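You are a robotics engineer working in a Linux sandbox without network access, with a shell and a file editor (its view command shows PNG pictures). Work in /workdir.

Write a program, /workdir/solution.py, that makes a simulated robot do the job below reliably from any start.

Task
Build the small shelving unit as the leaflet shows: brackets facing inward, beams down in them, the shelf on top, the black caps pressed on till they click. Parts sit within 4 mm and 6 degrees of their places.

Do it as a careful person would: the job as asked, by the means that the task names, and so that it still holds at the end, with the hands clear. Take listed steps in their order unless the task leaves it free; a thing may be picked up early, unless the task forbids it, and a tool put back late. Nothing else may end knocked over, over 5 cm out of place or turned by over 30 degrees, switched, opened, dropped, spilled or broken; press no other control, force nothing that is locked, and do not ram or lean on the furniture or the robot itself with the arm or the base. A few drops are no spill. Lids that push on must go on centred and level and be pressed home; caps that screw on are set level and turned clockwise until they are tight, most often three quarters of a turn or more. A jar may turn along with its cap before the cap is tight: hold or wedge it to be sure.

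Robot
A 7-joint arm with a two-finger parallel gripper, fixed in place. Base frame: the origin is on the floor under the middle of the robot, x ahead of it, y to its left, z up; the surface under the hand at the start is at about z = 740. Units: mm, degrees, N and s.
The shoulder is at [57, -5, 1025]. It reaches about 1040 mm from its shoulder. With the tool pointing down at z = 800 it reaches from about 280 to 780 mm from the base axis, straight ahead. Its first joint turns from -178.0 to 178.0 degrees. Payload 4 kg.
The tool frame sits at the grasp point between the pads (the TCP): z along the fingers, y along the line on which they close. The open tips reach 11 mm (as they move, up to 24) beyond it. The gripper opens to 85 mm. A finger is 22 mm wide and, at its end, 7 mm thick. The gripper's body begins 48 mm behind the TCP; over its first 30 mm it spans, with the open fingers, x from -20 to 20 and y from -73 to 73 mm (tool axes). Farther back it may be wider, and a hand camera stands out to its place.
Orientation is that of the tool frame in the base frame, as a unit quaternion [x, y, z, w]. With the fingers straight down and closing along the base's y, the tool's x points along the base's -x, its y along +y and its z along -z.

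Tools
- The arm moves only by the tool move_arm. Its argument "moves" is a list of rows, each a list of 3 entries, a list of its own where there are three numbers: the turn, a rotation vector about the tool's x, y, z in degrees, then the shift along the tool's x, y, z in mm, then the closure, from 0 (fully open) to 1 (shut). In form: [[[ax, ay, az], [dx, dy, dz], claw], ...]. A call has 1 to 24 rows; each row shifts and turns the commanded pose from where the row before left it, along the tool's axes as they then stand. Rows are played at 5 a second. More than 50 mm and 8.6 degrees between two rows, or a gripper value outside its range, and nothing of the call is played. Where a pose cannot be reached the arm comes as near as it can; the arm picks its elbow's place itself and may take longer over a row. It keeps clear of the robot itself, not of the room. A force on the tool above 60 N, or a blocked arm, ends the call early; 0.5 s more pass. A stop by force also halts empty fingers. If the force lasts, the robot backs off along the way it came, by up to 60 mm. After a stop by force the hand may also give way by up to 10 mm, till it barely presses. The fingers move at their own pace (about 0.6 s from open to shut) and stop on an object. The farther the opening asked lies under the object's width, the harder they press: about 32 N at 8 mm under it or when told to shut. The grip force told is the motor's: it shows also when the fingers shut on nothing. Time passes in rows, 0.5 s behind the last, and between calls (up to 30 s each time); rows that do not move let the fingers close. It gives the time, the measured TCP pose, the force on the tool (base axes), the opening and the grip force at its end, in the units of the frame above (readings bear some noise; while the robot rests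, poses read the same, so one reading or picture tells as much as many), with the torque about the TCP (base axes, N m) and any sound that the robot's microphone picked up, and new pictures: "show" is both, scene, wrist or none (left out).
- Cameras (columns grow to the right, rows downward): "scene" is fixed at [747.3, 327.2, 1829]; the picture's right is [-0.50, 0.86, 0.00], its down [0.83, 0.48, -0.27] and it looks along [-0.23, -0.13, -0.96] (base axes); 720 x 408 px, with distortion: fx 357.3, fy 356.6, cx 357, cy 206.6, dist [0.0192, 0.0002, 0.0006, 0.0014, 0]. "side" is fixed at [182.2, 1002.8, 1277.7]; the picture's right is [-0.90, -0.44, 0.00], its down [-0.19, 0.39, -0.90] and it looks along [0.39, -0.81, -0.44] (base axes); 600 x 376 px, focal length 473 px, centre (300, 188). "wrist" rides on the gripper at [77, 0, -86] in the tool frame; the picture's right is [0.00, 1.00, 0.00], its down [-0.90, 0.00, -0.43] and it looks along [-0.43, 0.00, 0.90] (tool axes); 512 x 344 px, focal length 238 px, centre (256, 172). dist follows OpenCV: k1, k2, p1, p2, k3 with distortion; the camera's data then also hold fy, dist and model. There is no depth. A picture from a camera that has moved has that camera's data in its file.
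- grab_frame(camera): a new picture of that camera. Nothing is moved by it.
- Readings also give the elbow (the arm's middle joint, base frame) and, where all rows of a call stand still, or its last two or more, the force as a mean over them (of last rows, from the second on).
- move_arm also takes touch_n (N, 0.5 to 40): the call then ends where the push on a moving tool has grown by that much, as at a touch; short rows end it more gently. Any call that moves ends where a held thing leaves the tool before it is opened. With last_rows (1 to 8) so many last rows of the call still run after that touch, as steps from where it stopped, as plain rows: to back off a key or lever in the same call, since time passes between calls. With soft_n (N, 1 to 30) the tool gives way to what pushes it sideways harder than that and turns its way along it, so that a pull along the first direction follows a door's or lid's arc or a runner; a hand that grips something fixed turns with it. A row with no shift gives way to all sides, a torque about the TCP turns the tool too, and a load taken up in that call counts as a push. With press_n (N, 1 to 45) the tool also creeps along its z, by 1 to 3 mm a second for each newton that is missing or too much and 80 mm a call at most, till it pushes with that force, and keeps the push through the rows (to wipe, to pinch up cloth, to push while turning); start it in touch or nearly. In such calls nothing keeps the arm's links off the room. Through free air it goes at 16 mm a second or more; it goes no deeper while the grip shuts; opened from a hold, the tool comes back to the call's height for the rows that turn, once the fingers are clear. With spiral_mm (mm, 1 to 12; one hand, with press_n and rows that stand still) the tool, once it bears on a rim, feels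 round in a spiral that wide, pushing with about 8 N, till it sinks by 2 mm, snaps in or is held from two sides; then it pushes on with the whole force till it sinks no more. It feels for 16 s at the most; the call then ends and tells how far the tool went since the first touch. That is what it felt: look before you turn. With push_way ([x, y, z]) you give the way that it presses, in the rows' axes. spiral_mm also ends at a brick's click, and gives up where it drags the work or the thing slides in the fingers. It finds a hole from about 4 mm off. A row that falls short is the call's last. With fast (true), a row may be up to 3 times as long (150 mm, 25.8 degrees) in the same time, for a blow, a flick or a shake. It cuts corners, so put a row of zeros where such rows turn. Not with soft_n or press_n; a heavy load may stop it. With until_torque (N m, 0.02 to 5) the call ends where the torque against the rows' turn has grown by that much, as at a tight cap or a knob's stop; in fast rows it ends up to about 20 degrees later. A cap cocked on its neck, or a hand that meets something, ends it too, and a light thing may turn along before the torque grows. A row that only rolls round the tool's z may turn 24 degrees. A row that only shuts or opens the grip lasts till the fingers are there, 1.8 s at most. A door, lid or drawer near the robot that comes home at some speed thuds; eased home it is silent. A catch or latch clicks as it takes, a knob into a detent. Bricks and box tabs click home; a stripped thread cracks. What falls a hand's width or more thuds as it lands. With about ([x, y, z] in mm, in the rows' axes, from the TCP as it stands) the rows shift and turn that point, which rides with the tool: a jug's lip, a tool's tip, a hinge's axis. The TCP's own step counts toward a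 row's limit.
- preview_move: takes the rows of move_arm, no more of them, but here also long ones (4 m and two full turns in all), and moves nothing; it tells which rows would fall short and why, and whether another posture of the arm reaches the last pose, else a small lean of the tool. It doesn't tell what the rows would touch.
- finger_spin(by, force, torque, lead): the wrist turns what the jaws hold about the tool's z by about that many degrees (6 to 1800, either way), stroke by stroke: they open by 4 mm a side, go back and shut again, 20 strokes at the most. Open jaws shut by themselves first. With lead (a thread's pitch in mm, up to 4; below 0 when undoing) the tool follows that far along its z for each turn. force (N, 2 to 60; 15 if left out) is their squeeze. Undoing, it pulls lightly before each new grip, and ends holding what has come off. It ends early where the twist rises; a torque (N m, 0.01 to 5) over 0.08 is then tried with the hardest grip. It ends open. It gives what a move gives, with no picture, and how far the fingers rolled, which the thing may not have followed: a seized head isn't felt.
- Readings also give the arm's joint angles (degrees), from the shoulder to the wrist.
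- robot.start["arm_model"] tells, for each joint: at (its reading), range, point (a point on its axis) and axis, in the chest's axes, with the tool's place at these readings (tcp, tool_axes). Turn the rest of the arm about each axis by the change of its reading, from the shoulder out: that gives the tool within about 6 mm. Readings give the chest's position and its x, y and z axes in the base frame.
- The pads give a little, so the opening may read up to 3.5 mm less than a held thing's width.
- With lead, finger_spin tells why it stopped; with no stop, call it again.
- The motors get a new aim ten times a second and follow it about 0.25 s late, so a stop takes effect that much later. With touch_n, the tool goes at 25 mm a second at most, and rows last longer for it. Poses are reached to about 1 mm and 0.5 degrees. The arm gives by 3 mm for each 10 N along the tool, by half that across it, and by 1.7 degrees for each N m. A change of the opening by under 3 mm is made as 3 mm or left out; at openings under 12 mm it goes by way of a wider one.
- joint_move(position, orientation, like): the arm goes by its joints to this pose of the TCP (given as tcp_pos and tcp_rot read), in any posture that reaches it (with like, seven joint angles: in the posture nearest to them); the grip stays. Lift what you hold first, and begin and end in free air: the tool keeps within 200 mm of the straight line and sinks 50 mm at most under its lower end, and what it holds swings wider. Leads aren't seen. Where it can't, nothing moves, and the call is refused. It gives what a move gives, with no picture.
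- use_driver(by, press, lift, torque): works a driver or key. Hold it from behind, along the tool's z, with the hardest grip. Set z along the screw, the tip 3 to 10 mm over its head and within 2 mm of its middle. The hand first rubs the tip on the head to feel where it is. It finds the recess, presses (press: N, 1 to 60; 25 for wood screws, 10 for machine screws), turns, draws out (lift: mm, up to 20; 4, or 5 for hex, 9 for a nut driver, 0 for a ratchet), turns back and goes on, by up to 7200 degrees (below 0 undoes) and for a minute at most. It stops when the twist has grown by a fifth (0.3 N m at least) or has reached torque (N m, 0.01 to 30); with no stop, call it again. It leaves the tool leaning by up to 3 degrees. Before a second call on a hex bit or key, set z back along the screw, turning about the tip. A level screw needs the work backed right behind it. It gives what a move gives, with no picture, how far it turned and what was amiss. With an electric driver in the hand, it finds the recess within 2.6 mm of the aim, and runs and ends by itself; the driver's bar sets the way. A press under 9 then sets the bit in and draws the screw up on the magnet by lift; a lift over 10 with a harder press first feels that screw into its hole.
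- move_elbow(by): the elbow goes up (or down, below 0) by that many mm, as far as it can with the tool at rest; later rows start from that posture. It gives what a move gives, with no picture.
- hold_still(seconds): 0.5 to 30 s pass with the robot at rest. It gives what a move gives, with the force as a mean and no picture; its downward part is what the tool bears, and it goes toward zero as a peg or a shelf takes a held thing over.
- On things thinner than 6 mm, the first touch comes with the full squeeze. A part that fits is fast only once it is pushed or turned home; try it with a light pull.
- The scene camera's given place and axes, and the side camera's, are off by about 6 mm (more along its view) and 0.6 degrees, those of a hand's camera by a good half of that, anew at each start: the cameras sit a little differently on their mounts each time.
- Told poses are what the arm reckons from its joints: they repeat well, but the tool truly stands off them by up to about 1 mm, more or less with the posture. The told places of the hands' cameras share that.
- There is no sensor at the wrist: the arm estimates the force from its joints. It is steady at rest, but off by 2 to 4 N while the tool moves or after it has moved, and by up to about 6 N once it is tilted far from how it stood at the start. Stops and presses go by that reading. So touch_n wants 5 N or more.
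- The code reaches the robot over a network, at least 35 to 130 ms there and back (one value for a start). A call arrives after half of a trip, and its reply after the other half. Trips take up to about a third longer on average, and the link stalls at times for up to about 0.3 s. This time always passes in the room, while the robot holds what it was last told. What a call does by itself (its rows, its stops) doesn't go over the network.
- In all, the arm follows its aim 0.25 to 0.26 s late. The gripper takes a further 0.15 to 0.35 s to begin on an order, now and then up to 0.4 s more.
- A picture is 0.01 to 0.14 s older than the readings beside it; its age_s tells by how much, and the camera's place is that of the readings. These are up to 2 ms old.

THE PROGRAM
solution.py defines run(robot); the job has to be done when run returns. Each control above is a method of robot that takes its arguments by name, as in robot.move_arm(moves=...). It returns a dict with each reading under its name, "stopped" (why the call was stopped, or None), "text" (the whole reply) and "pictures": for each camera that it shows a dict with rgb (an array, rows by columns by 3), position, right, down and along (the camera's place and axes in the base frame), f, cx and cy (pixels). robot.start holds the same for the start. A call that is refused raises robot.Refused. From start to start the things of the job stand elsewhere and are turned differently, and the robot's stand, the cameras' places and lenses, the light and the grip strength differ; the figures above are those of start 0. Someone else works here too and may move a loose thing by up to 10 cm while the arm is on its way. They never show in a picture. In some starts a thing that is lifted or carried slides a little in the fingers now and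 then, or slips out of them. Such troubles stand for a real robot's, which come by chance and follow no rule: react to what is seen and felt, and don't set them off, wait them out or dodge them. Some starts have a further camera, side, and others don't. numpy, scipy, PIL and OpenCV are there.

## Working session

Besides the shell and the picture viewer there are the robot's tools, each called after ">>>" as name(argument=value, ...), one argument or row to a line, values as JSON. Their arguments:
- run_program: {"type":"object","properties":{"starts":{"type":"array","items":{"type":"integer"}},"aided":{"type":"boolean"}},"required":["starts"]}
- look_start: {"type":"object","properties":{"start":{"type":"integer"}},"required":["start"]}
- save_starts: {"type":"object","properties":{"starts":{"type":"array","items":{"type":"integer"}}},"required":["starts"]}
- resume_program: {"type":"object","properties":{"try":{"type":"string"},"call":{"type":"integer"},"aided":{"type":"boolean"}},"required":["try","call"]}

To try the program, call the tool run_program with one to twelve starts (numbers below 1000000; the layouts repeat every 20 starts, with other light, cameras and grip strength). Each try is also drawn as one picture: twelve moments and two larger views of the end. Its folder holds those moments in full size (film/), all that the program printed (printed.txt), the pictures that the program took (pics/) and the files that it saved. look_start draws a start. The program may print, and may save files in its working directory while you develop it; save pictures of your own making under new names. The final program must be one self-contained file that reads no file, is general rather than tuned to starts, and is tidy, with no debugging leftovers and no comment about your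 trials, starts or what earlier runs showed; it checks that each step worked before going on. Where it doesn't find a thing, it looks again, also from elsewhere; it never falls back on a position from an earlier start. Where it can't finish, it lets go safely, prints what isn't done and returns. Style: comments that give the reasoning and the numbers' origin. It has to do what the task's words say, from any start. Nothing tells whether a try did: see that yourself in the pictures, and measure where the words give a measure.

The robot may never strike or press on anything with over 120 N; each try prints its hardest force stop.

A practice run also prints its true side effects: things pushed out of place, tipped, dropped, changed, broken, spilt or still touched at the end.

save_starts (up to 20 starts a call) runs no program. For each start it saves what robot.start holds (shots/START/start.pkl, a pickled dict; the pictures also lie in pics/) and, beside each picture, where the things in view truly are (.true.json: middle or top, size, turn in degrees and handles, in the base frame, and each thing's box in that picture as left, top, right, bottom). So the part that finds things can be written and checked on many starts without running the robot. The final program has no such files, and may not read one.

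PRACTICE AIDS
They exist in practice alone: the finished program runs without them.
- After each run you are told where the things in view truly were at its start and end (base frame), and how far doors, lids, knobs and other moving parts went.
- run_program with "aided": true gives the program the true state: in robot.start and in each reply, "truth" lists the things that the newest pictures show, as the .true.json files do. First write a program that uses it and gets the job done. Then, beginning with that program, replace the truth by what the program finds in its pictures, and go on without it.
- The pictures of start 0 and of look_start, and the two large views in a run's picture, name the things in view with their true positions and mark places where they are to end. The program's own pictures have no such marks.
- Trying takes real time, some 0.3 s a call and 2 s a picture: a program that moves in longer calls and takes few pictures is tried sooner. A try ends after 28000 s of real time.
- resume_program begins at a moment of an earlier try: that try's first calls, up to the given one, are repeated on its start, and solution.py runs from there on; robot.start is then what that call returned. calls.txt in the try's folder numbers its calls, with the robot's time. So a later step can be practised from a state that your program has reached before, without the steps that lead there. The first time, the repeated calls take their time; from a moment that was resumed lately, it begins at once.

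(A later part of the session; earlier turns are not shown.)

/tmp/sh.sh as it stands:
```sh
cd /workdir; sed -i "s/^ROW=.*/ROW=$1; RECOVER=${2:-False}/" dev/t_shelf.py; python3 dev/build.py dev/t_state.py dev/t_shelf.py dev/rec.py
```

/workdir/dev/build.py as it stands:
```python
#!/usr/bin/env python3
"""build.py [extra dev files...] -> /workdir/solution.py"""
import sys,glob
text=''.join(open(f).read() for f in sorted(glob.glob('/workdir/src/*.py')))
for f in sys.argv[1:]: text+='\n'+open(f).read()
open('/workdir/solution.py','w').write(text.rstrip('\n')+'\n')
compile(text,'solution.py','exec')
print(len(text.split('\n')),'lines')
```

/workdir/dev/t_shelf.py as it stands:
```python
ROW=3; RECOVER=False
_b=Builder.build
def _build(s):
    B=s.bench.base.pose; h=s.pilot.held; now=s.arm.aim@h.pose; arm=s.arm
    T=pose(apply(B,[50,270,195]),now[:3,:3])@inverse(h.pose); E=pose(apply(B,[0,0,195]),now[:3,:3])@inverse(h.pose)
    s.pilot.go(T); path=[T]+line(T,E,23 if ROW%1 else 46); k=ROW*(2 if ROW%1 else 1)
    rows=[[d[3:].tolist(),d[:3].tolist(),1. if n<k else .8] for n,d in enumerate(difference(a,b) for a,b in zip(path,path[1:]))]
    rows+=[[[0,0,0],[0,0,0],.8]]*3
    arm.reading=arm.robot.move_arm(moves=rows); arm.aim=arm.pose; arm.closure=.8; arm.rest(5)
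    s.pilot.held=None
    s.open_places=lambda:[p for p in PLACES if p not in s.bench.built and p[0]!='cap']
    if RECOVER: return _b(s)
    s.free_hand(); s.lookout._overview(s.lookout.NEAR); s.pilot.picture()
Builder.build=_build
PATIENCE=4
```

```bash
cd /workdir; cat src/80_work.py
```

```text
# ---------------------------------------------------------------- the work

TOUCH = 7.  # N; the force reading is off by up to 4 N while the tool moves
PATIENCE = 12  # troubles over any one part
# What must be left alone once a part of each kind is on.  A cap that has clicked would pull its post out.
HOLDS_DOWN = {'post': [], 'long beam': ['post'], 'short beam': ['post'], 'shelf': ['long beam', 'short beam'],
              'cap': ['shelf', 'cap']}
OFFSETS = (0 * X, 0 * X, .8 * Y, -.8 * Y, .8 * X, -.8 * X)  # from a place as it is seen, try by try


def way_in(name):
    """The poses, relative to its place, through which a part is let down from over its entry.
    Beams and shelf have half a mm of play between the posts, and the shelf's lips one around the beams.
    So one end goes in first with some mm to spare and is then moved over, to make room for the other.
    The posts give way to that, since they can sway by 4 mm at their tops."""
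    def one_end_first(axis, half, rim, depth, spare, over):
        tilt = math.degrees((depth + 4) / (2 * half)) * np.cross(Z, axis)
        return [turned(tilt * share, axis * aside + height * Z) for share, aside, height in (
            (1, spare, rim + depth / 2 + 6), (1, spare, rim + 2 - depth / 2), (1, over, rim + 2 - depth / 2),
            (0, over, rim - depth), (0, 0, rim - depth))]

    if name == 'shelf':  # it hides two of the posts, so it needs the most room
        return one_end_first(Y, 100, ENTRIES[name] - 2, 7, -3.5, 3.5) + one_end_first(X, 70, 5, 3.5, 2.5, -1.5)
    if 'beam' in name:
        return one_end_first(X, PARTS[name].shape.boxes[0, 1, 0], ENTRIES[name], 5, -2.5, 2)
    return []


class Builder:
    """Moves the parts, one at a time."""

    def __init__(self, robot):
        self.bench = Bench(find_board([robot.start['pictures']['scene']])[0])
        self.pilot = Pilot(robot, self.bench)
        self.arm, self.lookout = self.pilot.arm, Lookout(robot, self.pilot)
        self.planner = Planner(self.bench, self.pilot.kinematics)
        self.origin = None  # where the held part was taken from
        self.setbacks = collections.Counter()  # by part and by place

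    def _corrected(self, view):
        """The tool stands some tenths of a mm off its aim.  Gives the aim that brings it to a pose near this view's."""
        shift, turn = self.arm.aim[:3, 3] - view.tool[:3, 3], view.tool[:3, :3].T @ self.arm.aim[:3, :3]
        return lambda tool: shifted(tool, shift) @ pose(axes=turn)

    def _approach(self, part, move, views):
        """Brings the open fingers before the part and takes a last look.  Gives the aim for any pose of the tool."""
        tool = part.pose @ move.grip
        self.arm.set_opening(move.opening)
        self.pilot.go(tool @ pose(-APPROACH * Z), then=[tool, shifted(tool, LIFT * Z)])
        views = views + [self.pilot.picture()]
        self.lookout.confirm(part, views)
        aim = self._corrected(views[-1])
        self.arm.move(aim(part.pose @ move.grip @ pose(-(APPROACH - 10) * Z)))
        return aim

    def push(self, part, move, views):
        """Slides a part aside.  The fingertips may have to skim the ground, so they feel for it first."""
        arm, shift = self.arm, (move.target - part.pose)[:3, 3] * [1, 1, 0]
        run_up = RUN_UP * unit(shift)
        grip = inverse(part.pose) @ shifted(part.pose @ move.grip, -run_up)
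        aim = self._approach(part, move._replace(grip=grip), views)
        start = aim(part.pose @ grip)
        if arm.move(start, shifted(start, -4.5 * Z), step=4, touch=TOUCH):
            start = shifted(arm.aim, (aim(arm.pose)[2, 3] + .4 - arm.aim[2, 3]) * Z)
        arm.move(start, pressing=True)
        arm.move(shifted(start, run_up + shift), step=4, touch=12)
        gone = np.clip(np.linalg.norm((arm.aim - start)[:3, 3]) - RUN_UP, 0, None)
        part.pose = shifted(part.pose, gone * unit(shift))
        arm.move(shifted(arm.aim, 2 * Z - run_up), step=5)
        self.pilot.rise(arm.aim[2, 3] + LIFT)

    def take(self, part, move, views):
        """Grips a part and lifts it."""
        pilot, arm = self.pilot, self.arm
        aim = self._approach(part, move, views)
        tool = part.pose @ move.grip
        arm.move(aim(tool), step=5, touch=TOUCH + 1)
        reached = apart(tool, arm.pose)[0] < 3
        if reached:
            arm.fingers(0)
        if not reached or abs(arm.width - move.width) > 3.5:
            self._let_go(move.opening)
            raise Trouble(f'the fingers did not get hold of the {part.name}')
        self.bench.forget(part)
        # The pads centre the part and square it; only its place and turn between them are kept from before.
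        pilot.grasp = twist(difference(arm.pose, tool) * [1, 0, 1, 0, 1, 0]) @ inverse(move.grip)
        pilot.held, self.origin, part.pose = part, part.pose, pilot.grasp
        self.lookout.see_held(pilot.picture(), just_taken=True)
        in_unit = self.origin[2, 3] - self.bench.base.pose[2, 3] > BRACKET_FLOOR  # then it has to clear the posts
        if arm.move(shifted(arm.aim, (LIFT + 25 * in_unit) * Z), step=10, touch=25):
            self._lower(move.opening)
            raise Trouble(f'the {part.name} is stuck')
        self.lookout.see_held(pilot.picture())

    def _line_up(self, move, height, offset):
        """Brings the held part over its target by eye.  Gives the target, and the aim for any pose of the part."""
        held, target = self.pilot.held, move.target
        for _ in range(4):
            view = self.pilot.picture()
            self.lookout.see_held(view)
            if move.place:
                nominal = self.bench.base.pose @ PLACES[move.place]
                target = self.lookout.seat(move.place, view) @ pose(offset) @ inverse(nominal) @ move.target
            if not self.planner.still_free(target, held, move.width):
                raise Trouble(f'the {held.name} has slid too far in the fingers')
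            corrected, hover = self._corrected(view), shifted(target, height * Z)
            if worst_gap(held.shape, view.tool @ held.pose, hover) < 1.5:
                break
            self.arm.move(corrected(hover @ inverse(held.pose)), touch=15)
        return target, lambda at, grip=inverse(held.pose): corrected(at @ grip)

    def _let_go(self, opening):
        """Takes the pressure off, opens the fingers and backs away along them."""
        arm = self.arm
        arm.move(shifted(arm.aim, max(arm.pose[2, 3] - arm.aim[2, 3], 0) * Z), pressing=True)
        arm.fingers(opening)
        self.pilot.held = None
        arm.move(arm.aim @ pose(-APPROACH * Z), step=20)

    def _hover(self, move, height):
        """Carries the held part to that height over its target."""
        tool = move.target @ inverse(self.pilot.held.pose)
        self.pilot.go(shifted(tool, height * Z), then=[tool, tool @ pose(-APPROACH * Z)])

    def _lower(self, opening):
        """Lets the held part straight down and go; by touch, so that it works even if the part cannot be made out."""
        arm, part = self.arm, self.pilot.held
        depth = min(headroom(part, arm.pose @ part.pose, self.bench.solids()), arm.pose[2, 3] - TABLE_HEIGHT)
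        arm.move(shifted(arm.aim, -(depth + 1.5) * Z), step=3, touch=TOUCH)
        if arm.width > 4:
            part.pose = arm.pose @ part.pose
            self.bench.loose.append(part)
        self._let_go(opening)

    def set_down(self, move):
        """Puts the held part down on a free spot."""
        self._hover(move, HOVER)
        with contextlib.suppress(Trouble):
            self._line_up(move, HOVER, 0 * X)
        self._lower(move.release)

    def fit_in(self, move):
        """Lets the held part down into its place.  If it meets a rim, it is tried again a little to one side."""
        pilot, arm, part = self.pilot, self.arm, self.pilot.held
        height, clicks = ENTRIES[part.name] + HOVER, arm.clicks
        symmetry = inverse(self.bench.base.pose @ PLACES[move.place]) @ move.target
        self._hover(move, height)
        # A long part that lands on one end turns between the pads, and has to be taken anew.
        for _ in range(1 if way_in(part.name) else 5):
            offset = OFFSETS[self.setbacks[move.place] % len(OFFSETS)]
            target, aim = self._line_up(move, height, offset)
            steps = [pose((ENTRIES[part.name] + 12) * Z)] + way_in(part.name)
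            # The arm cuts corners, so it stays at each of them for a row.
            path = [aim(target @ inverse(symmetry) @ step @ symmetry) for step in steps for _ in range(2)]
            arm.move(*path, aim(shifted(target, -14 * Z)), step=4, touch=TOUCH)
            self.lookout.see_held(pilot.picture())
            # A cap stops up to 4 mm short of home until it is pressed.
            reached = arm.pose @ part.pose
            short = reached[2, 3] - target[2, 3]
            if short < (5.5 if part.name == 'cap' else 4) and apart(reached, target)[1] < 8:
                break
            self.setbacks[move.place] += 1
            arm.move(shifted(arm.aim, (height - max(short, 0)) * Z), step=8, touch=20)
        else:
            raise Trouble(f'the {part.name} does not go in')
        if part.name == 'cap':
            self._press_home(clicks, 26)  # the pads hold about 28 N
        part.pose = target
        self.bench.built[move.place] = part
        self._let_go(move.release)
        if part.name != 'cap':
            if not self.lookout.check(move.place, [pilot.picture()]):
                raise Trouble(f'the {part.name} is not in its place')
        elif arm.clicks == clicks:
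            self._press_from_above(move.place)

    def _press_home(self, clicks, most):
        """Pushes down by about 3 N a step till there are more than these clicks, or the force is that high."""
        arm = self.arm
        for _ in range(14):
            if arm.clicks > clicks or arm.force[2] > most:
                break
            arm.move(shifted(arm.aim, -2.5 * Z), pressing=True)
        arm.move(shifted(arm.aim, (arm.pose[2, 3] - arm.aim[2, 3]) * Z), pressing=True)

    def _press_from_above(self, place):
        """Presses a cap home with the tips of the shut fingers."""
        arm, cap = self.arm, self.bench.built[place]
        start, clicks = arm.aim, arm.clicks
        arm.fingers(0)
        tips = corners([[-11, -7, tip_reach(0)], [11, 7, tip_reach(0)]]) @ start[:3, :3].T
        lowest = tips[tips[:, 2] < tips[:, 2].min() + 1].mean(0)
        contact = pose(apply(cap.pose, CAP_HEIGHT / 2 * Z) - lowest, start[:3, :3])
        arm.move(shifted(contact, 20 * Z))
        arm.move(shifted(contact, -6 * Z), step=3, touch=TOUCH)
        self._press_home(clicks, 38)
        arm.move(shifted(contact, 20 * Z), start)
        arm.fingers(FULL_OPENING)
        if arm.clicks == clicks:
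            self.bench.unbuild(place)
            raise Trouble('the cap did not click')

    def _beam_over(self, part):
        """The place of a beam that is over a fallen part and can be taken out again, or None.  Long ones go first."""
        built = self.bench.built
        if not self.bench.among_posts(part) or ('shelf', 0) in built:
            return None
        return min((place for place in built if 'beam' in place[0]), default=None,
                   key=lambda place: (place[0] != 'long beam', apart(built[place].pose, part.pose)[0]))

    def handle(self, part, afresh=False):
        """Puts a part in, by way of as many stops as it needs.  With `afresh`, it is only moved to a free spot."""
        for _ in range(8):
            views = self.lookout.inspect(part)
            for place in self.open_places():  # a part that slips just over its place may fall right into it
                if not afresh and place[0] == part.name != 'cap' and self.lookout.in_place(place, part.pose):
                    self.bench.forget(part)
                    self.bench.built[place] = part
                    return None
            move = self.planner.plan(part, afresh)
            if move and move.release:
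                self.take(part, move, views)
                if move.place:
                    return self.fit_in(move)
                self.set_down(move)
                if afresh:
                    return None
            elif place := self._beam_over(part):  # the hand is wider than the gap between the long beams
                return self.handle(self.bench.unbuild(place), afresh=True)
            elif move:
                self.push(part, move, views)
            else:
                raise Trouble(f'no grip on the {part.name} can be reached')
        raise Trouble(f'the {part.name} does not come to lie as it should')

    def free_hand(self, height=HIGH + 20):
        """Puts down whatever is still held, and rises clear of the work."""
        arm, pilot = self.arm, self.pilot
        if pilot.held and arm.width > 4:
            for move in self.planner.parkings(pilot.held, arm.width, self.origin):
                with contextlib.suppress(NoWay):
                    self.set_down(move)
                    break
            else:
                self._lower(arm.width + 10)
        pilot.held = None
        with contextlib.suppress(NoWay):  # then the next move finds its own way out
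            pilot.rise(height)

    def open_places(self):
        return [place for place in PLACES if place not in self.bench.built]

    def step(self):
        """Does the next thing in the leaflet's order."""
        bench, lookout, name = self.bench, self.lookout, self.open_places()[0][0]
        for zones in (lookout.NEAR, lookout.NEAR + lookout.FAR):
            if lookout.missing(name):
                lookout.survey(zones)
        # Parts of later steps that are in the way, or that the unit would shut in, are first moved into the open.
        to_move = [part for part in bench.loose if part.name != name and (
            bench.among_posts(part) or bench.fallen_shelf(part)
            or not (bench.built or self.setbacks[part]) and self.planner.shut_in(part))]
        parts = to_move or [part for part in bench.loose if part.name == name]
        if not parts:
            raise Trouble(f'no {name} was found')
        part = min(parts, key=lambda part: (self.setbacks[part], apart(part.pose, bench.base.pose)[0]))
        self.setbacks[part] += 1
        if self.setbacks[part] > 4:  # it may have been seen wrongly, or be no part at all
            bench.forget(part)
            return
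        self.handle(part, afresh=bool(to_move))

    def build(self):
        """Builds the unit.  What is built is checked after each trouble, and before the next kind goes onto it."""
        bench, lookout = self.bench, self.lookout
        lookout.get_bearings()
        troubles, checked_for = collections.Counter(), 'post'
        while self.open_places() and troubles[len(bench.built)] < PATIENCE:
            try:
                if checked_for != self.open_places()[0][0]:
                    self.free_hand()
                    if lookout.missing('shelf'):  # wherever it has fallen, it hides much
                        lookout.survey(lookout.NEAR)
                    kinds = {kind for kind, _ in bench.built}
                    lookout.audit(kinds.difference(*(HOLDS_DOWN[kind] for kind in kinds)))
                    checked_for = self.open_places()[0][0]
                self.step()
            except (Trouble, ValueError) as trouble:  # the latter is numpy's answer to a fit with nothing to go by
                print(f'Trying anew: {trouble}.')
                troubles[len(bench.built)] += 1
                checked_for = None
        self.free_hand()
        lookout.audit({'shelf', 'cap'})  # they sit on all the other parts, and hide much of them


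def run(robot):
    """Builds the unit, ends with the hand empty and clear of it, and prints what is not done."""
    builder = Builder(robot)
    for stage in (builder.build, lambda: builder.free_hand(HIGH + 120)):
        try:
            stage()
        except (Trouble, ValueError, robot.Refused) as trouble:
            print(f'Stopped: {trouble}.')
    left = collections.Counter(name for name, _ in builder.open_places())
    if left:
        print('Not done: ' + ', '.join(f'{count} x {name}' for name, count in left.items()))
    else:
        print('The unit is built.')
```

```bash
cd /workdir/dev; (timeout 560 python3 j5.py 0 022 024 029 030 > /tmp/j5_0.txt 2>&1 &) ; timeout 560 python3 j5.py 1 022 024 029 030 > /tmp/j5_1.txt 2>&1; sleep 5; cat /tmp/j5_0.txt /tmp/j5_1.txt
```

```text
029_start410 14 ['long beam err 6'] [0.88, 0.77, 0.57, 0.7, 0.79, 0.79, 0.87, 0.82, 0.68]
029_start413 70 ['long beam err 5'] [0.53, 0.3, 0.0, 0.0, 0.0, 0.33, 0.0]
done
022_start39 131 [] [0.0, 0.73]
022_start51 14 [] [0.82, 0.25, 0.62, 0.68, 0.81, 0.68, 0.79, 0.8, 0.77, 0.75]
029_start419 14 [] [0.82, 0.6, 0.49, 0.0, 0.33, 0.33, 0.0, 0.0, 0.0, 0.63, 0.71, 0.74, 0.77, 0.78, 0.77]
done
```

```bash
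cd /workdir; bash /tmp/sh.sh 2 True; cp -r src src_bak25; tail -5 solution.py
```

```text
2269 lines
        L(traceback.format_exc()); print(traceback.format_exc()[-300:])
    finally:
        L('end cpu %.0f'%time.process_time())
        s={k:v for k,v in robot.start.items()}
        pickle.dump(dict(start=s,views=views),open('data.pkl','wb'))
```

>>> resume_program(
  try="030_start538",
  call=382,
  aided=true,
)

```text
start 538: the program ran to its end; ended at 841 s after 99 calls; force stops 0; side effects: none; picture: runs/035_start538/film.png
truly, at the start (base frame, mm): shelving post middle [714.0, -86.0, 829.0], turned -90.0 degrees; shelving post middle [714.0, -142.0, 829.0], turned -90.0 degrees; shelving post middle [714.0, -198.0, 829.0], turned -90.0 degrees; shelving post middle [714.0, -254.0, 829.0], turned -90.0 degrees; long beam middle [638.0, -165.0, 760.0], turned -90.0 degrees; long beam middle [591.0, -165.0, 760.0], turned -90.0 degrees; short beam middle [512.0, -260.0, 760.0], turned 141.0 degrees; short beam middle [464.0, 45.0, 759.0], turned 28.0 degrees; steel shelf middle [663.0, 380.0, 776.0], turned -90.0 degrees; post cap middle [588.0, 544.0, 748.0], turned -114.0 degrees; post cap middle [509.0, 538.0, 748.0], turned -10.0 degrees; post cap middle [545.0, 348.0, 757.0], turned 92.0 degrees; post cap middle [462.0, 361.0, 753.0], turned -88.0 degrees; shelving base middle [613.0, 110.0, 766.0], turned -90.0 degrees; shelving kit board middle [613.0, 110.0, 751.0], turned -90.0 degrees
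truly, at the end (base frame, mm): shelving post middle [670.0, 214.0, 837.0], turned -180.0 degrees; shelving post middle [557.0, 215.0, 837.0], turned -90.0 degrees; shelving post middle [669.0, 6.0, 837.0], turned 90.0 degrees; shelving post middle [557.0, 6.0, 837.0], turned 0.0 degrees; long beam middle [551.0, 109.0, 872.0], turned -90.0 degrees; short beam middle [613.0, 0.0, 872.0], turned 180.0 degrees; short beam middle [613.0, 220.0, 872.0], turned 0.0 degrees; steel shelf middle [614.0, 110.0, 896.0], turned -90.0 degrees; post cap middle [588.0, 544.0, 748.0], turned -114.0 degrees; post cap middle [509.0, 538.0, 748.0], turned -10.0 degrees; post cap middle [545.0, 348.0, 757.0], turned 92.0 degrees; post cap middle [462.0, 361.0, 753.0], turned -89.0 degrees; shelving base middle [613.0, 110.0, 766.0], turned -90.0 degrees; shelving kit board middle [613.0, 110.0, 751.0], turned -90.0 degrees
age in (builder.build, lambda: builder.free_hand(HIGH + 120)):
                                         ~~~~~~~~~~~~~~~~~^^^^^^^^^^^^
  File "solution.py", line 2189, in g
    fn(*a,**k); return f(*a,**k)
    ~~^^^^^^^^
TypeError: run.<locals>.<lambda>() takes 1 positional argument but 2 were given
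```

```bash
cd /workdir; cat dev/rec.py; cut -c1-200 runs/035_start538/log.txt | head -80; cat runs/035_start538/printed.txt | head
```

```text
# ---- dev recorder
import pickle,time,traceback,sys as _sys
_run=run
def run(robot):
    np.set_printoptions(precision=1,suppress=True,linewidth=200)
    out=open('log.txt','w'); views=[]; events=[]; state={'b':None,'truth':{}, 'calls':0}
    def L(*a): print('%6.1f #%d v%d'%(state['b'].arm.reading['t'] if state['b'] else 0,state['calls'],len(views)),*a,file=out); out.flush()
    def rel(T):
        b=state['b'].bench; T=inverse(b.base.pose)@T
        return '%s x%s z%s'%(T[:3,3].round(1),np.array2string(T[:3,0],precision=2),np.array2string(T[:3,2],precision=2))
    def wrap(cls,name,post):
        f=getattr(cls,name)
        def g(*a,**k):
            try: r=f(*a,**k)
            except Trouble as e:
                L('  !',name,e,*([state['b'].arm.joints,state['b'].arm.pose[:3,3],state['b'].arm.reading['text'][:200].replace('\n',' ')*(name=='follow')] if name in('follow','go') else [])); raise
            try: post(r,*a,**k)
            except Exception as e: L('logerr',name,repr(e))
            return r
        setattr(cls,name,g)
    def pre(cls,name,fn):
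        f=getattr(cls,name)
        def g(*a,**k):
            fn(*a,**k); return f(*a,**k)
        setattr(cls,name,g)
    class R:
        def __getattr__(s,n):
            f=getattr(robot,n)
            if n in('start','Refused'): return f
            def g(**k):
                try: r=f(**k); state['calls']+=1
                except robot.Refused as e:
                    L('    REFUSED',n,e,{a:np.round(b,2).tolist() for a,b in k.items() if a!='moves'},state['b'].arm.joints,state['b'].arm.pose[:3,3]); raise
                if n=='grab_frame' and k['camera']=='wrist':
                    p=dict(r['pictures']['wrist']); p['rgb']=cv2.imencode('.png',p['rgb'])[1]
                    b=state['b']; h=b.pilot.held
                    views.append(dict(picture=p,width=b.arm.width,truth=r.get('truth'),held=h and (h.name,h.pose.copy()),base=b.bench.base.pose,board=b.bench.board.pose,
                        loose=[(t.name,t.pose.copy()) for t in b.bench.loose],built={k:t.pose.copy() for k,t in b.bench.built.items()},caller=[fr.name for fr in traceback.extract_stack()[-9:-1] if fr.name!='g']))
                elif n!='grab_frame':
                    if r['stopped'] or r.get('heard'): L('    robot:',(r['stopped'] or '').split(';')[0][:70],r.get('heard'),'F',r['wrist_force'],'w',r['gripper_width'])
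                return r
            return g
    def truth_of(name,T):
        tr=views[-1]['truth'] if views else None
        tr=[t for t in tr or [] if t['name'].endswith(name) and t['name']!='shelving base']
        if not tr: return ''
        sh=PARTS[name].shape.corners; c=apply(T,(sh.min(0)+sh.max(0))/2)
        t=min(tr,key=lambda t:np.linalg.norm(c-t['centre'])); return '| err %s tilt %s yaw %s'%((c-t['centre']).round(1),t['tilt'],t['yaw'])
    last={}
    _bf=best_fit
    def bf(*a):
        r=_bf(*a); last['score']=r[1]; return r
    globals()['best_fit']=bf
    _fit=fit
    def ft(*a,**k):
        r=_fit(*a,**k); last.setdefault('fits',[]).append(r[1]); return r
    globals()['fit']=ft
    _ho=hollowness
    def ho(cap,side,view,others):
        r=_ho(cap,side,view,others)
        if r is not None: L('    hollow side %d (up %.1f): %.3f'%(side,side*cap.pose[2,2],r))
        return r
    globals()['hollowness']=ho
    def fits(): return np.array2string(np.array(last.pop('fits',[0])[-4:]),precision=2)
    def clear(*a,**k): last.pop('fits',None)
    pre(Builder,'build',lambda s: state.update(b=s))
    wrap(Lookout,'get_bearings',lambda r,s: L('base',s.bench.base.pose[:3,3],round(heading(s.bench.base.pose[:3,0]),2),'cam',np.array2string(difference(np.eye(4),s.pilot.camera.error),precision=2)))
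    wrap(Lookout,'_search',lambda r,s,*a: L('survey',[(t.name[:5],*apply(inverse(s.bench.base.pose),t.pose[:3,3]).round().astype(int).tolist()) for t in s.bench.loose],'missing',{n:s.missing(n) for n in PARTS if s.missing(n)}))
    pre(Builder,'handle',lambda s,p,afresh=False: L('==',p.name,'afresh' if afresh else ''))
    wrap(Lookout,'inspect',lambda r,s,p: L('  inspect',p.name,'%.2f'%last['score'],rel(p.pose),truth_of(p.name,p.pose)))
    wrap(Planner,'plan',lambda m,s,p,*a: L('  plan none') if not m else L('  plan',m.place,'lean %d>%d c%.1f open+%d/%d'%(lean(-(p.pose@m.grip)[:3,2]),lean(-(m.target@m.grip)[:3,2]),m.cost,m.opening-m.width,(m.release or 0)-m.width),'grip',m.grip[:3,3],'' if m.place else rel(m.target)))
    def conf(s,p,v): last['before']=p.pose; clear()
    pre(Lookout,'confirm',conf)
    wrap(Lookout,'confirm',lambda r,s,p,v: L('  confirm',difference(last['before'],p.pose),'last view',np.round(Edges(v[-1],p,2,s.bench.solids(p)).support().sum(1),0),truth_of(p.name,p.pose)))
    def sh(s,v,**k): last['before']=s.pilot.held.pose; last['grasp']=s.pilot.grasp; clear()
    pre(Lookout,'see_held',sh)
    def shp(r,s,v,**k):
        h=s.pilot.held; n=len(last['fits']); D=h.pose@inverse(last['before'])
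        L('  held %.2f%s moved'%(max(last['fits'][:3]),('/%.2f'%max(last['fits']))*bool(max(last['fits'])>max(last['fits'][:3])+.05)+'*'*(n>30)),np.r_[D[:3,3],spin_vector(D[:3,:3])],'w %.1f F'%s.pilot.arm.width,s.pilot.arm.force,truth_of(h.name,v.tool@h.pose))
    wrap(Lookout,'see_held',shp)
    pre(Lookout,'seat',clear)
    def seatp(r,s,place,v):
        h=s.pilot.held; 
        L('  seat',fits(),difference(s.bench.base.pose@PLACES[place],r)[[0,1,2,5]],'part',apply(inverse(r),(v.tool@h.pose)[:3,3]) if h else '')
    wrap(Lookout,'seat',seatp)
    wrap(Builder,'_press_home',lambda r,s,c,m: L('    pressed',s.arm.clicks-c,'F',s.arm.force,'z',s.arm.pose[2,3]))
    pre(Builder,'_press_home',lambda s,c,m: L('    press from z',s.arm.pose[2,3]))
    pre(Builder,'push',lambda s,p,m,v: L('  push',m.target[:3,3]-p.pose[:3,3]))
    wrap(Arm,'follow',lambda *a,**k:None); wrap(Pilot,'go',lambda *a,**k:None)
    pre(Builder,'_let_go',lambda s,o: L('  let go'))
    pre(Lookout,'check',clear)
    wrap(Lookout,'check',lambda r,s,place,v: L('  check' if r else '  ! step CHECK',place,fits(),r and truth_of(place[0],s.bench.built[place].pose)))
    wrap(Builder,'step',lambda *a:None); wrap(Builder,'free_hand',lambda *a:None)
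    pre(Lookout,'audit',lambda s,k: L('audit'))
    pre(Builder,'free_hand',lambda s: L('free hand'))
    if '_dev_setup' in globals(): _dev_setup(L,state,wrap,pre)
    try: _run(R())
    except Exception:
        L(traceback.format_exc()); print(traceback.format_exc()[-300:])
    finally:
        L('end cpu %.0f'%time.process_time())
        s={k:v for k,v in robot.start.items()}
        pickle.dump(dict(start=s,views=views),open('data.pkl','wb'))
 682.6 #4 v0 base [613.2 108.8 749.5] -0.04 cam [ 0.87  2.33 -5.59  0.12  0.11  0.12]
 682.6 #4 v0 free hand
 732.4 #33 v9 survey [('cap', -151, 251, 4), ('cap', -68, 238, 8), ('cap', -25, 434, -1), ('cap', -104, 427, -1), ('shelf', 29, 158, 97)] missing {}
 732.4 #33 v9 audit
 763.3 #48 v13   check ('long beam', 0) [0.69] | err [0.1 0.6 0.5] tilt 0 yaw -90.0
 763.3 #48 v13   check ('long beam', 1) [0.71] | err [ 0.6 -0.3  0.5] tilt 0 yaw -90.0
 769.5 #54 v15   inspect short beam 0.37 [  0.5 107.1 123. ] x[ 1. -0.  0.] z[-0. -0.  1.] | err [ 0.8 -2.   0.5] tilt 2 yaw -1.0
 769.5 #54 v15   check ('short beam', 0) [0.35 0.35 0.34 0.08] | err [ 0.8 -2.   0.5] tilt 2 yaw -1.0
 769.5 #54 v15   check ('short beam', 1) [0.68] | err [ 1.2 -0.6  0.5] tilt 1 yaw 179.0
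 769.5 #54 v15 == shelf 
 777.1 #60 v17   inspect shelf 0.65 [ 28.7 158.4  97.2] x[-0.98 -0.21  0.01] z[-0.17  0.81  0.56] | err [ 0.8 -1.2  1. ] tilt 56 yaw -77.0
 777.1 #60 v17   plan ('shelf', 0) lean 56>14 c3.2 open+22/22 grip [ 4.9  0.  35.3] 
 784.7 #63 v18   confirm [-0.1 -0.3  0.1 -0.1 -0.  -0. ] last view [148. 170.] | err [ 0.9 -1.   0.9] tilt 56 yaw -77.0
 791.1 #68 v19   held 0.86 moved [ 0.3  0.6 -0.3 -0.   0.   0.1] w 6.0 F [-2.2 -0.4  0.8] | err [ 0.9 -1.7  1.4] tilt 56 yaw -77.0
 794.6 #71 v20   held 0.86 moved [-0. -0. -0.  0. -0. -0.] w 6.0 F [-1.7 -2.5 -2.5] | err [ 0.3 -1.   0.8] tilt 56 yaw -77.0
 799.0 #74 v21   held 0.92 moved [-0.1 -0.3  0.1 -0.1 -0.  -0. ] w 6.0 F [-0.4 -0.6 -2.7] | err [-0.3 -1.   0.5] tilt 0 yaw -90.0
 799.0 #74 v21   seat [0.46 0.13 0.46 0.19] [ 0.2 -0.2 -0.  -0. ] part [-0.8  0.3 59. ]
 804.7 #76 v21     robot: stopped in row 15: the force on the tool changed by as much as was ask None F [-0.2, -0.6, -1.0] w 6.0
 809.3 #78 v22   held 0.92 moved [-0.1  0.2 -0.1 -0.  -0.  -0. ] w 6.0 F [-0.7 -0.3 -1.4] | err [-0.1 -1.3  0.5] tilt 0 yaw -90.0
 809.3 #78 v22   let go
 813.9 #83 v23   check ('shelf', 0) [0.89] | err [-0.6 -1.3  0.5] tilt 0 yaw -90.0
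 813.9 #83 v23 free hand
 815.0 #84 v23 audit
 841.1 #99 v27   check ('shelf', 0) [0.84] | err [-0.6 -1.3  0.5] tilt 0 yaw -90.0
 841.1 #99 v27 Traceback (most recent call last):
  File "solution.py", line 2262, in run
    try: _run(R())
         ~~~~^^^^^
  File "solution.py", line 2124, in run
    stage()
    ~~~~~^^
  File "solution.py", line 2122, in <lambda>
    for stage in (builder.build, lambda: builder.free_hand(HIGH + 120)):
                                         ~~~~~~~~~~~~~~~~~^^^^^^^^^^^^
  File "solution.py", line 2189, in g
    fn(*a,**k); return f(*a,**k)
    ~~^^^^^^^^
TypeError: run.<locals>.<lambda>() takes 1 positional argument but 2 were given

 841.1 #99 v27 end cpu 10
age in (builder.build, lambda: builder.free_hand(HIGH + 120)):
                                         ~~~~~~~~~~~~~~~~~^^^^^^^^^^^^
  File "solution.py", line 2189, in g
    fn(*a,**k); return f(*a,**k)
    ~~^^^^^^^^
TypeError: run.<locals>.<lambda>() takes 1 positional argument but 2 were given
```

View /workdir/runs/035_start538/film.png

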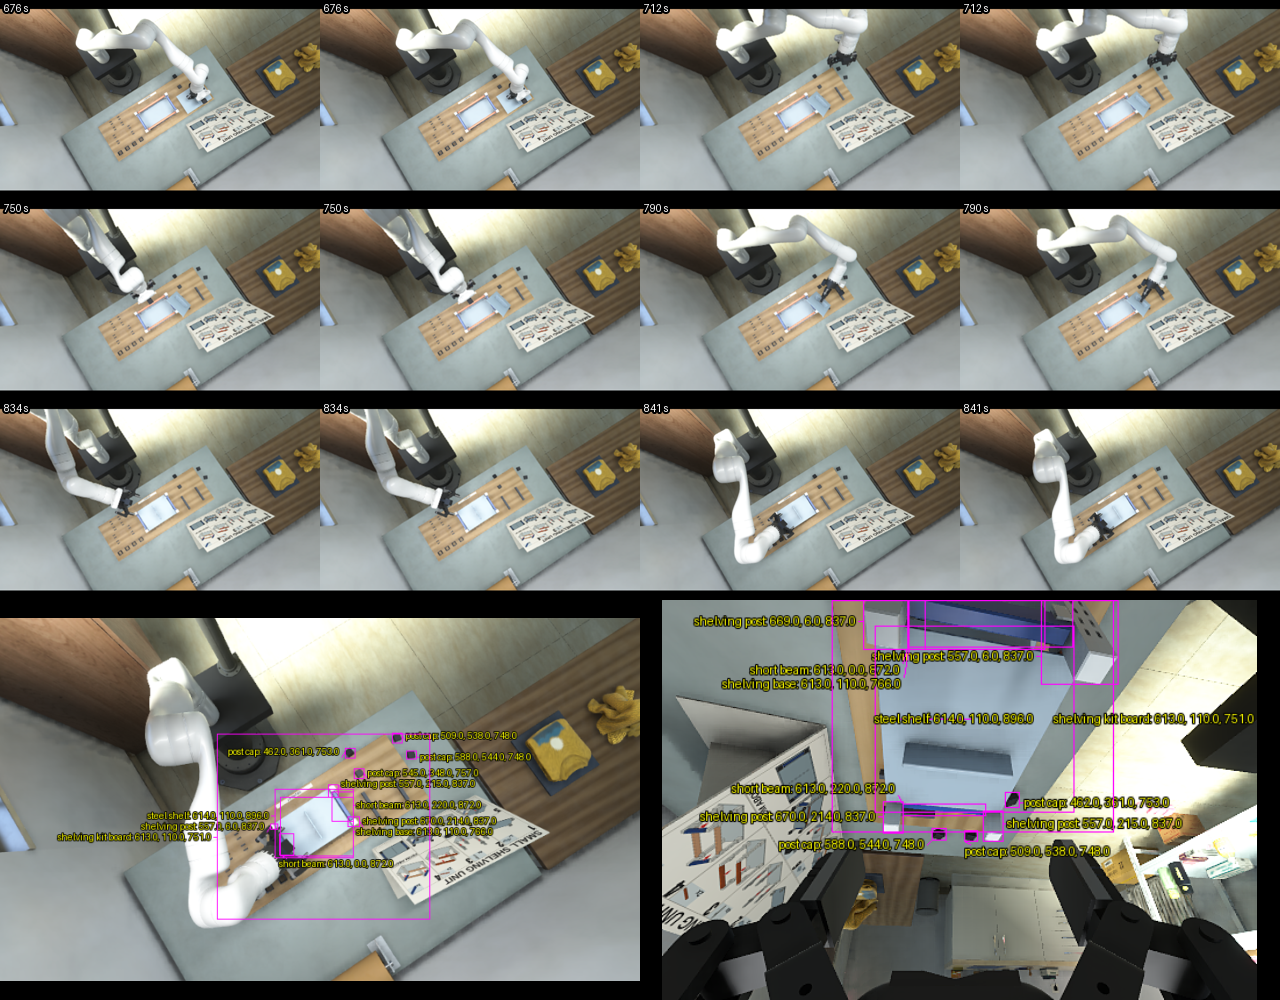

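```bash
cd /workdir; sed -i "s/pre(Builder,'free_hand',lambda s: L/pre(Builder,'free_hand',lambda s,*a: L/" dev/rec.py; bash /tmp/sh.sh 3 True
```

```text
2269 lines
```

>>> resume_program(
  try="030_start538",
  call=382,
  aided=true,
)

```text
start 538: the program ran to its end; ended at 1276 s after 302 calls; force stops 0; side effects: none; picture: runs/036_start538/film.png
truly, at the start (base frame, mm): shelving post middle [714.0, -86.0, 829.0], turned -90.0 degrees; shelving post middle [714.0, -142.0, 829.0], turned -90.0 degrees; shelving post middle [714.0, -198.0, 829.0], turned -90.0 degrees; shelving post middle [714.0, -254.0, 829.0], turned -90.0 degrees; long beam middle [638.0, -165.0, 760.0], turned -90.0 degrees; long beam middle [591.0, -165.0, 760.0], turned -90.0 degrees; short beam middle [512.0, -260.0, 760.0], turned 141.0 degrees; short beam middle [464.0, 45.0, 759.0], turned 28.0 degrees; steel shelf middle [663.0, 380.0, 776.0], turned -90.0 degrees; post cap middle [588.0, 544.0, 748.0], turned -114.0 degrees; post cap middle [509.0, 538.0, 748.0], turned -10.0 degrees; post cap middle [545.0, 348.0, 757.0], turned 92.0 degrees; post cap middle [462.0, 361.0, 753.0], turned -88.0 degrees; shelving base middle [613.0, 110.0, 766.0], turned -90.0 degrees; shelving kit board middle [613.0, 110.0, 751.0], turned -90.0 degrees
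truly, at the end (base frame, mm): shelving post middle [669.0, 214.0, 837.0], turned 180.0 degrees; shelving post middle [557.0, 214.0, 837.0], turned -90.0 degrees; shelving post middle [669.0, 5.0, 837.0], turned 90.0 degrees; shelving post middle [557.0, 5.0, 837.0], turned 0.0 degrees; long beam middle [551.0, 109.0, 872.0], turned -90.0 degrees; short beam middle [613.0, 0.0, 872.0], turned -180.0 degrees; short beam middle [613.0, 220.0, 872.0], turned 0.0 degrees; steel shelf middle [614.0, 110.0, 896.0], turned 90.0 degrees; post cap middle [588.0, 544.0, 748.0], turned -114.0 degrees; post cap middle [509.0, 538.0, 748.0], turned -10.0 degrees; post cap middle [545.0, 348.0, 757.0], turned 92.0 degrees; post cap middle [462.0, 361.0, 753.0], turned -89.0 degrees; shelving base middle [613.0, 110.0, 766.0], turned -90.0 degrees; shelving kit board middle [613.0, 110.0, 751.0], turned -90.0 degrees
A short beam is not in its place.
The unit is built.
```

```bash
cd /workdir; cut -c1-180 runs/036_start538/log.txt | head -120
```

```text
 682.6 #4 v0 base [613.2 108.8 749.5] -0.04 cam [ 0.87  2.33 -5.59  0.12  0.11  0.12]
 682.6 #4 v0 free hand
 730.3 #33 v9 survey [('cap', -151, 251, 4), ('cap', -68, 238, 8), ('cap', -25, 434, -1), ('cap', -104, 427, -1), ('shelf', 15, 70, 149)] missing {}
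 730.3 #33 v9 audit
 761.4 #48 v13   check ('long beam', 0) [0.76] | err [-0.9 -0.4  0.5] tilt 0 yaw -91.0
 761.4 #48 v13   check ('long beam', 1) [0.67] | err [ 1.6 -1.3  0.5] tilt 0 yaw -90.0
 776.0 #55 v15   ! inspect the short beam is not where it was
 776.0 #55 v15   ! step CHECK ('short beam', 0) [0.01 0.05 0.02 0.  ] False
 776.0 #55 v15   check ('short beam', 1) [0.69] | err [ 0.2 -1.6  0.5] tilt 0 yaw -180.0
 849.5 #86 v24 survey [('cap', -151, 251, 4), ('cap', -68, 238, 8), ('cap', -25, 434, -1), ('cap', -104, 427, -1), ('shelf', 15, 70, 149)] missing {'short beam': 1}
1018.7 #166 v48 survey [('cap', -151, 251, 4), ('cap', -68, 238, 8), ('cap', -25, 434, -1), ('cap', -104, 427, -1), ('shelf', 15, 70, 149)] missing {'short beam': 1}
1018.7 #166 v48 == shelf afresh
1038.0 #174 v50   inspect shelf 0.66 [ 15.5  69.9 149.1] x[-0.97  0.1  -0.24] z[-0.26 -0.24  0.94] | err [ 0.5 -1.4  0.8] tilt 21 yaw -92.0
1038.0 #174 v50   plan None lean 14>14 c9.2 open+22/22 grip [-19.9   0.   35.3] [ 253. -120.   -4.] x[ 1.  0. -0.] z[-0.  0.  1.]
1055.2 #180 v51   confirm [ 0.   0.2 -0.  -0.1 -0.  -0. ] last view [140. 170.] | err [ 0.5 -1.6  0.7] tilt 21 yaw -92.0
1061.3 #185 v52   held 0.86 moved [ 1.6  0.5  0.4 -0.  -0.2 -0.1] w 6.0 F [ 0.5  0.7 -2.1] | err [ 0.3 -1.3  0.7] tilt 21 yaw -92.0
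1065.8 #188 v53   held 0.89 moved [ 0. -0.  0.  0.  0.  0.] w 6.0 F [ 1.1 -0.3 -3.8] | err [ 0.3 -1.6  1.3] tilt 21 yaw -92.0
1074.6 #192 v54   held 0.92 moved [-0.2 -0.   0.1  0.  -0.1 -0. ] w 6.0 F [-0.3  0.  -1.8] | err [ 0.3 -1.   1.3] tilt 0 yaw 90.0
1076.6 #195 v55   held 0.92 moved [ 0. -0.  0. -0.  0.  0.] w 6.0 F [ 0.  -0.6 -4.3] | err [ 0.3 -1.4  0.2] tilt 0 yaw 90.0
1078.8 #196 v55   let go
1161.3 #231 v64 survey [('cap', -151, 251, 4), ('cap', -68, 238, 8), ('cap', -25, 434, -1), ('cap', -104, 427, -1), ('shelf', 253, -119, -4), ('short', 0, 110, 123)] missing {}
1161.3 #231 v64 == short beam 
1168.6 #237 v66   inspect short beam 0.60 [  0.5 109.6 123. ] x[1. 0. 0.] z[-0. -0.  1.] | err [ 0.8 -1.5  0.5] tilt 0 yaw 0.0
1168.6 #237 v66 free hand
1170.1 #238 v66 audit
1197.5 #253 v70   check ('long beam', 0) [0.74] | err [ 0.1 -0.4  0.5] tilt 0 yaw -90.0
1197.5 #253 v70   check ('long beam', 1) [0.69] | err [ 0.6 -1.3  0.5] tilt 0 yaw -90.0
1197.5 #253 v70   check ('short beam', 1) [0.68] | err [ 0.2 -1.6  0.5] tilt 0 yaw 180.0
1197.5 #253 v70   check ('short beam', 0) [0.64] | err [ 0.8 -1.5  0.5] tilt 0 yaw 0.0
1197.5 #253 v70 == shelf 
1206.6 #259 v72   inspect shelf 0.88 [ 253.9 -119.5   -4. ] x[-1.  0. -0.] z[-0. -0.  1.] | err [-0.  -0.9  0.5] tilt 0 yaw 90.0
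1206.6 #259 v72   plan ('shelf', 0) lean 15>14 c2.0 open+22/22 grip [ 4.9  0.  35.3] 
1211.0 #262 v73   confirm [ 0.1  0.2 -0.   0.  -0.   0. ] last view [149. 170.] | err [-0.1 -1.1  0.4] tilt 0 yaw 90.0
1217.2 #267 v74   held 0.95 moved [ 0.3  0.4 -0.3  0.1  0.  -0. ] w 6.0 F [ 0.7 -0.4 -0.6] | err [ 0.1 -1.9  0.8] tilt 0 yaw 90.0
1220.7 #270 v75   held 0.90 moved [ 0.1 -0.1  0.  -0.   0.   0. ] w 6.0 F [-0.4 -0.8 -2.3] | err [ 0.5 -1.3  0.6] tilt 0 yaw 90.0
1225.5 #273 v76   held 0.93 moved [-0.  -0.  -0.2 -0.  -0.   0. ] w 6.0 F [-0.7  0.6 -2.9] | err [-0.4 -1.1  0.5] tilt 0 yaw 90.0
1225.5 #273 v76   seat [0.46 0.14 0.   0.  ] [ 0.2 -0.  -0.   0. ] part [-0.8 -0.9 59. ]
1227.5 #276 v77   held 0.93 moved [-0.  0.  0. -0. -0.  0.] w 6.0 F [-0.1 -1.  -3.2] | err [ 0.2 -1.3  0.9] tilt 0 yaw 90.0
1227.5 #276 v77   seat [0.   0.09 0.46 0.19] [ 0.1 -0.4 -0.  -0. ] part [-0.2  0.3 59.4]
1233.1 #278 v77     robot: stopped in row 15: the force on the tool changed by as much as was ask None F [-0.4, -0.4, -3.2] w 6.0
1237.7 #280 v78   held 0.93 moved [-0.  -0.  -0.1  0.  -0.  -0. ] w 6.0 F [-0.6 -0.8 -2.4] | err [-0.4 -1.   0.8] tilt 0 yaw 90.0
1237.7 #280 v78   let go
1242.5 #285 v79   check ('shelf', 0) [0.9] | err [-0.6 -1.6  0.5] tilt 0 yaw 90.0
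1242.5 #285 v79 free hand
1243.6 #286 v79 audit
1274.4 #301 v83   check ('shelf', 0) [0.83] | err [-0.6 -1.6  0.5] tilt 0 yaw 90.0
1274.4 #301 v83 free hand
1276.4 #302 v83 end cpu 24
```

```bash
cd /workdir; bash /tmp/sh.sh 4 True
```

```text
2269 lines
```

>>> resume_program(
  try="030_start538",
  call=382,
  aided=true,
)

```text
start 538: the program ran to its end; ended at 862 s after 107 calls; force stops 0; side effects: none; picture: runs/037_start538/film.png
truly, at the start (base frame, mm): shelving post middle [714.0, -86.0, 829.0], turned -90.0 degrees; shelving post middle [714.0, -142.0, 829.0], turned -90.0 degrees; shelving post middle [714.0, -198.0, 829.0], turned -90.0 degrees; shelving post middle [714.0, -254.0, 829.0], turned -90.0 degrees; long beam middle [638.0, -165.0, 760.0], turned -90.0 degrees; long beam middle [591.0, -165.0, 760.0], turned -90.0 degrees; short beam middle [512.0, -260.0, 760.0], turned 141.0 degrees; short beam middle [464.0, 45.0, 759.0], turned 28.0 degrees; steel shelf middle [663.0, 380.0, 776.0], turned -90.0 degrees; post cap middle [588.0, 544.0, 748.0], turned -114.0 degrees; post cap middle [509.0, 538.0, 748.0], turned -10.0 degrees; post cap middle [545.0, 348.0, 757.0], turned 92.0 degrees; post cap middle [462.0, 361.0, 753.0], turned -88.0 degrees; shelving base middle [613.0, 110.0, 766.0], turned -90.0 degrees; shelving kit board middle [613.0, 110.0, 751.0], turned -90.0 degrees
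truly, at the end (base frame, mm): shelving post middle [669.0, 214.0, 837.0], turned 180.0 degrees; shelving post middle [556.0, 214.0, 837.0], turned -90.0 degrees; shelving post middle [669.0, 5.0, 837.0], turned 90.0 degrees; shelving post middle [556.0, 5.0, 837.0], turned 0.0 degrees; long beam middle [551.0, 109.0, 872.0], turned -90.0 degrees; short beam middle [613.0, 0.0, 872.0], turned -180.0 degrees; short beam middle [613.0, 220.0, 872.0], turned 0.0 degrees; steel shelf middle [614.0, 110.0, 896.0], turned -90.0 degrees; post cap middle [588.0, 544.0, 748.0], turned -114.0 degrees; post cap middle [509.0, 538.0, 748.0], turned -10.0 degrees; post cap middle [545.0, 348.0, 757.0], turned 92.0 degrees; post cap middle [462.0, 361.0, 753.0], turned -89.0 degrees; shelving base middle [613.0, 110.0, 766.0], turned -90.0 degrees; shelving kit board middle [613.0, 110.0, 751.0], turned -90.0 degrees
The unit is built.
```

```bash
cd /workdir; cut -c1-180 runs/037_start538/log.txt | head -40; bash /tmp/sh.sh 1 True
```

```text
 682.6 #4 v0 base [613.2 108.8 749.5] -0.04 cam [ 0.87  2.33 -5.59  0.12  0.11  0.12]
 682.6 #4 v0 free hand
 732.0 #33 v9 survey [('cap', -151, 251, 4), ('cap', -68, 238, 8), ('cap', -25, 434, -1), ('cap', -104, 427, -1), ('shelf', 9, 45, 158)] missing {}
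 732.0 #33 v9 audit
 763.0 #48 v13   check ('long beam', 0) [0.75] | err [ 0.1 -1.4  0.5] tilt 0 yaw -90.0
 763.0 #48 v13   check ('long beam', 1) [0.64] | err [ 0.6 -1.3  0.5] tilt 0 yaw -90.0
 778.1 #57 v15   inspect short beam 0.48 [ -0.1 108.9 123. ] x[ 1. -0. -0.] z[0. 0. 1.] | err [ 0.2 -1.3  0.5] tilt 0 yaw 0.0
 778.1 #57 v15   check ('short beam', 0) [0.48 0.46 0.45 0.14] | err [ 0.2 -1.3  0.5] tilt 0 yaw 0.0
 778.1 #57 v15   check ('short beam', 1) [0.72] | err [ 0.2 -2.6  0.5] tilt 0 yaw -180.0
 778.1 #57 v15 == shelf 
 785.4 #63 v17   inspect shelf 0.70 [  9.6  45.4 158.1] x[ 1.   -0.   -0.04] z[ 0.04 -0.22  0.98] | err [ 0.4 -1.6  0.2] tilt 13 yaw -91.0
 785.4 #63 v17   plan ('shelf', 0) lean 12>0 c1.2 open+22/22 grip [-0.  0. 32.] 
 792.9 #66 v18   confirm [-0.2  0.   0.1  0.1 -0.2 -0. ] last view [150. 189.] | err [ 0.2 -1.6  0.3] tilt 13 yaw -91.0
 798.9 #71 v19   held 0.81 moved [ 0.9  0.3  0.1 -0.1 -0.  -0. ] w 6.0 F [0.4 0.  0.1] | err [ 0.4 -1.2  0.5] tilt 13 yaw -91.0
 803.4 #74 v20   held 0.82 moved [ 0.  -0.2  0.  -0.   0.   0.1] w 6.0 F [ 0.4 -0.3 -3.5] | err [ 0.3 -2.2  0.8] tilt 13 yaw -91.0
 805.9 #77 v21   held 0.76 moved [-0.1  0.2  0.   0.1  0.  -0.1] w 6.0 F [ 1.4 -2.  -3.4] | err [ 0.6 -1.4  1.1] tilt 0 yaw -90.0
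 805.9 #77 v21   seat [0.   0.57 0.   0.64] [ 0.4 -0.2 -0.   0. ] part [ 0.9 -1.  59.6]
 807.9 #80 v22   held 0.75 moved [ 0.   0.1  0.   0.   0.  -0.1] w 6.0 F [-0.4 -1.1 -2.8] | err [-0.3 -1.7  1.2] tilt 0 yaw -90.0
 807.9 #80 v22   seat [0.   0.64 0.   0.54] [ 0.3 -0.2 -0.  -0.1] part [ 0.2  0.6 58.7]
 813.6 #82 v22     robot: stopped in row 14: the force on the tool changed by as much as was ask None F [0.4, 0.6, -2.5] w 6.0
 818.0 #84 v23   held 0.78 moved [ 0.2  0.1 -0.1  0.2  0.  -0. ] w 6.0 F [ 0.4  0.6 -2.6] | err [ 0.4 -1.4  1. ] tilt 0 yaw -90.0
 818.0 #84 v23   let go
 822.8 #89 v24   check ('shelf', 0) [0.81] | err [-0.5 -1.4  0.5] tilt 0 yaw -90.0
 822.8 #89 v24 free hand
 823.9 #90 v24 audit
 859.5 #106 v28   check ('shelf', 0) [0.83] | err [-0.5 -1.4  0.5] tilt 0 yaw -90.0
 859.5 #106 v28 free hand
 861.6 #107 v28 end cpu 10
2269 lines
```

>>> resume_program(
  try="030_start538",
  call=382,
  aided=true,
)

```text
start 538: the program ran to its end; ended at 866 s after 106 calls; force stops 0; side effects: none; picture: runs/038_start538/film.png
truly, at the start (base frame, mm): shelving post middle [714.0, -86.0, 829.0], turned -90.0 degrees; shelving post middle [714.0, -142.0, 829.0], turned -90.0 degrees; shelving post middle [714.0, -198.0, 829.0], turned -90.0 degrees; shelving post middle [714.0, -254.0, 829.0], turned -90.0 degrees; long beam middle [638.0, -165.0, 760.0], turned -90.0 degrees; long beam middle [591.0, -165.0, 760.0], turned -90.0 degrees; short beam middle [512.0, -260.0, 760.0], turned 141.0 degrees; short beam middle [464.0, 45.0, 759.0], turned 28.0 degrees; steel shelf middle [663.0, 380.0, 776.0], turned -90.0 degrees; post cap middle [588.0, 544.0, 748.0], turned -114.0 degrees; post cap middle [509.0, 538.0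, 748.0], turned -10.0 degrees; post cap middle [545.0, 348.0, 757.0], turned 92.0 degrees; post cap middle [462.0, 361.0, 753.0], turned -88.0 degrees; shelving base middle [613.0, 110.0, 766.0], turned -90.0 degrees; shelving kit board middle [613.0, 110.0, 751.0], turned -90.0 degrees
truly, at the end (base frame, mm): shelving post middle [669.0, 214.0, 837.0], turned -180.0 degrees; shelving post middle [557.0, 214.0, 837.0], turned -90.0 degrees; shelving post middle [669.0, 6.0, 837.0], turned 90.0 degrees; shelving post middle [557.0, 5.0, 837.0], turned 0.0 degrees; long beam middle [551.0, 110.0, 872.0], turned -90.0 degrees; short beam middle [613.0, 0.0, 872.0], turned 180.0 degrees; short beam middle [613.0, 220.0, 872.0], turned 0.0 degrees; steel shelf middle [614.0, 109.0, 896.0], turned -90.0 degrees; post cap middle [588.0, 544.0, 748.0], turned -114.0 degrees; post cap middle [509.0, 538.0, 748.0], turned -10.0 degrees; post cap middle [545.0, 348.0, 757.0], turned 92.0 degrees; post cap middle [462.0, 361.0, 753.0], turned -89.0 degrees; shelving base middle [613.0, 110.0, 766.0], turned -90.0 degrees; shelving kit board middle [613.0, 110.0, 751.0], turned -90.0 degrees
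The unit is built.
```

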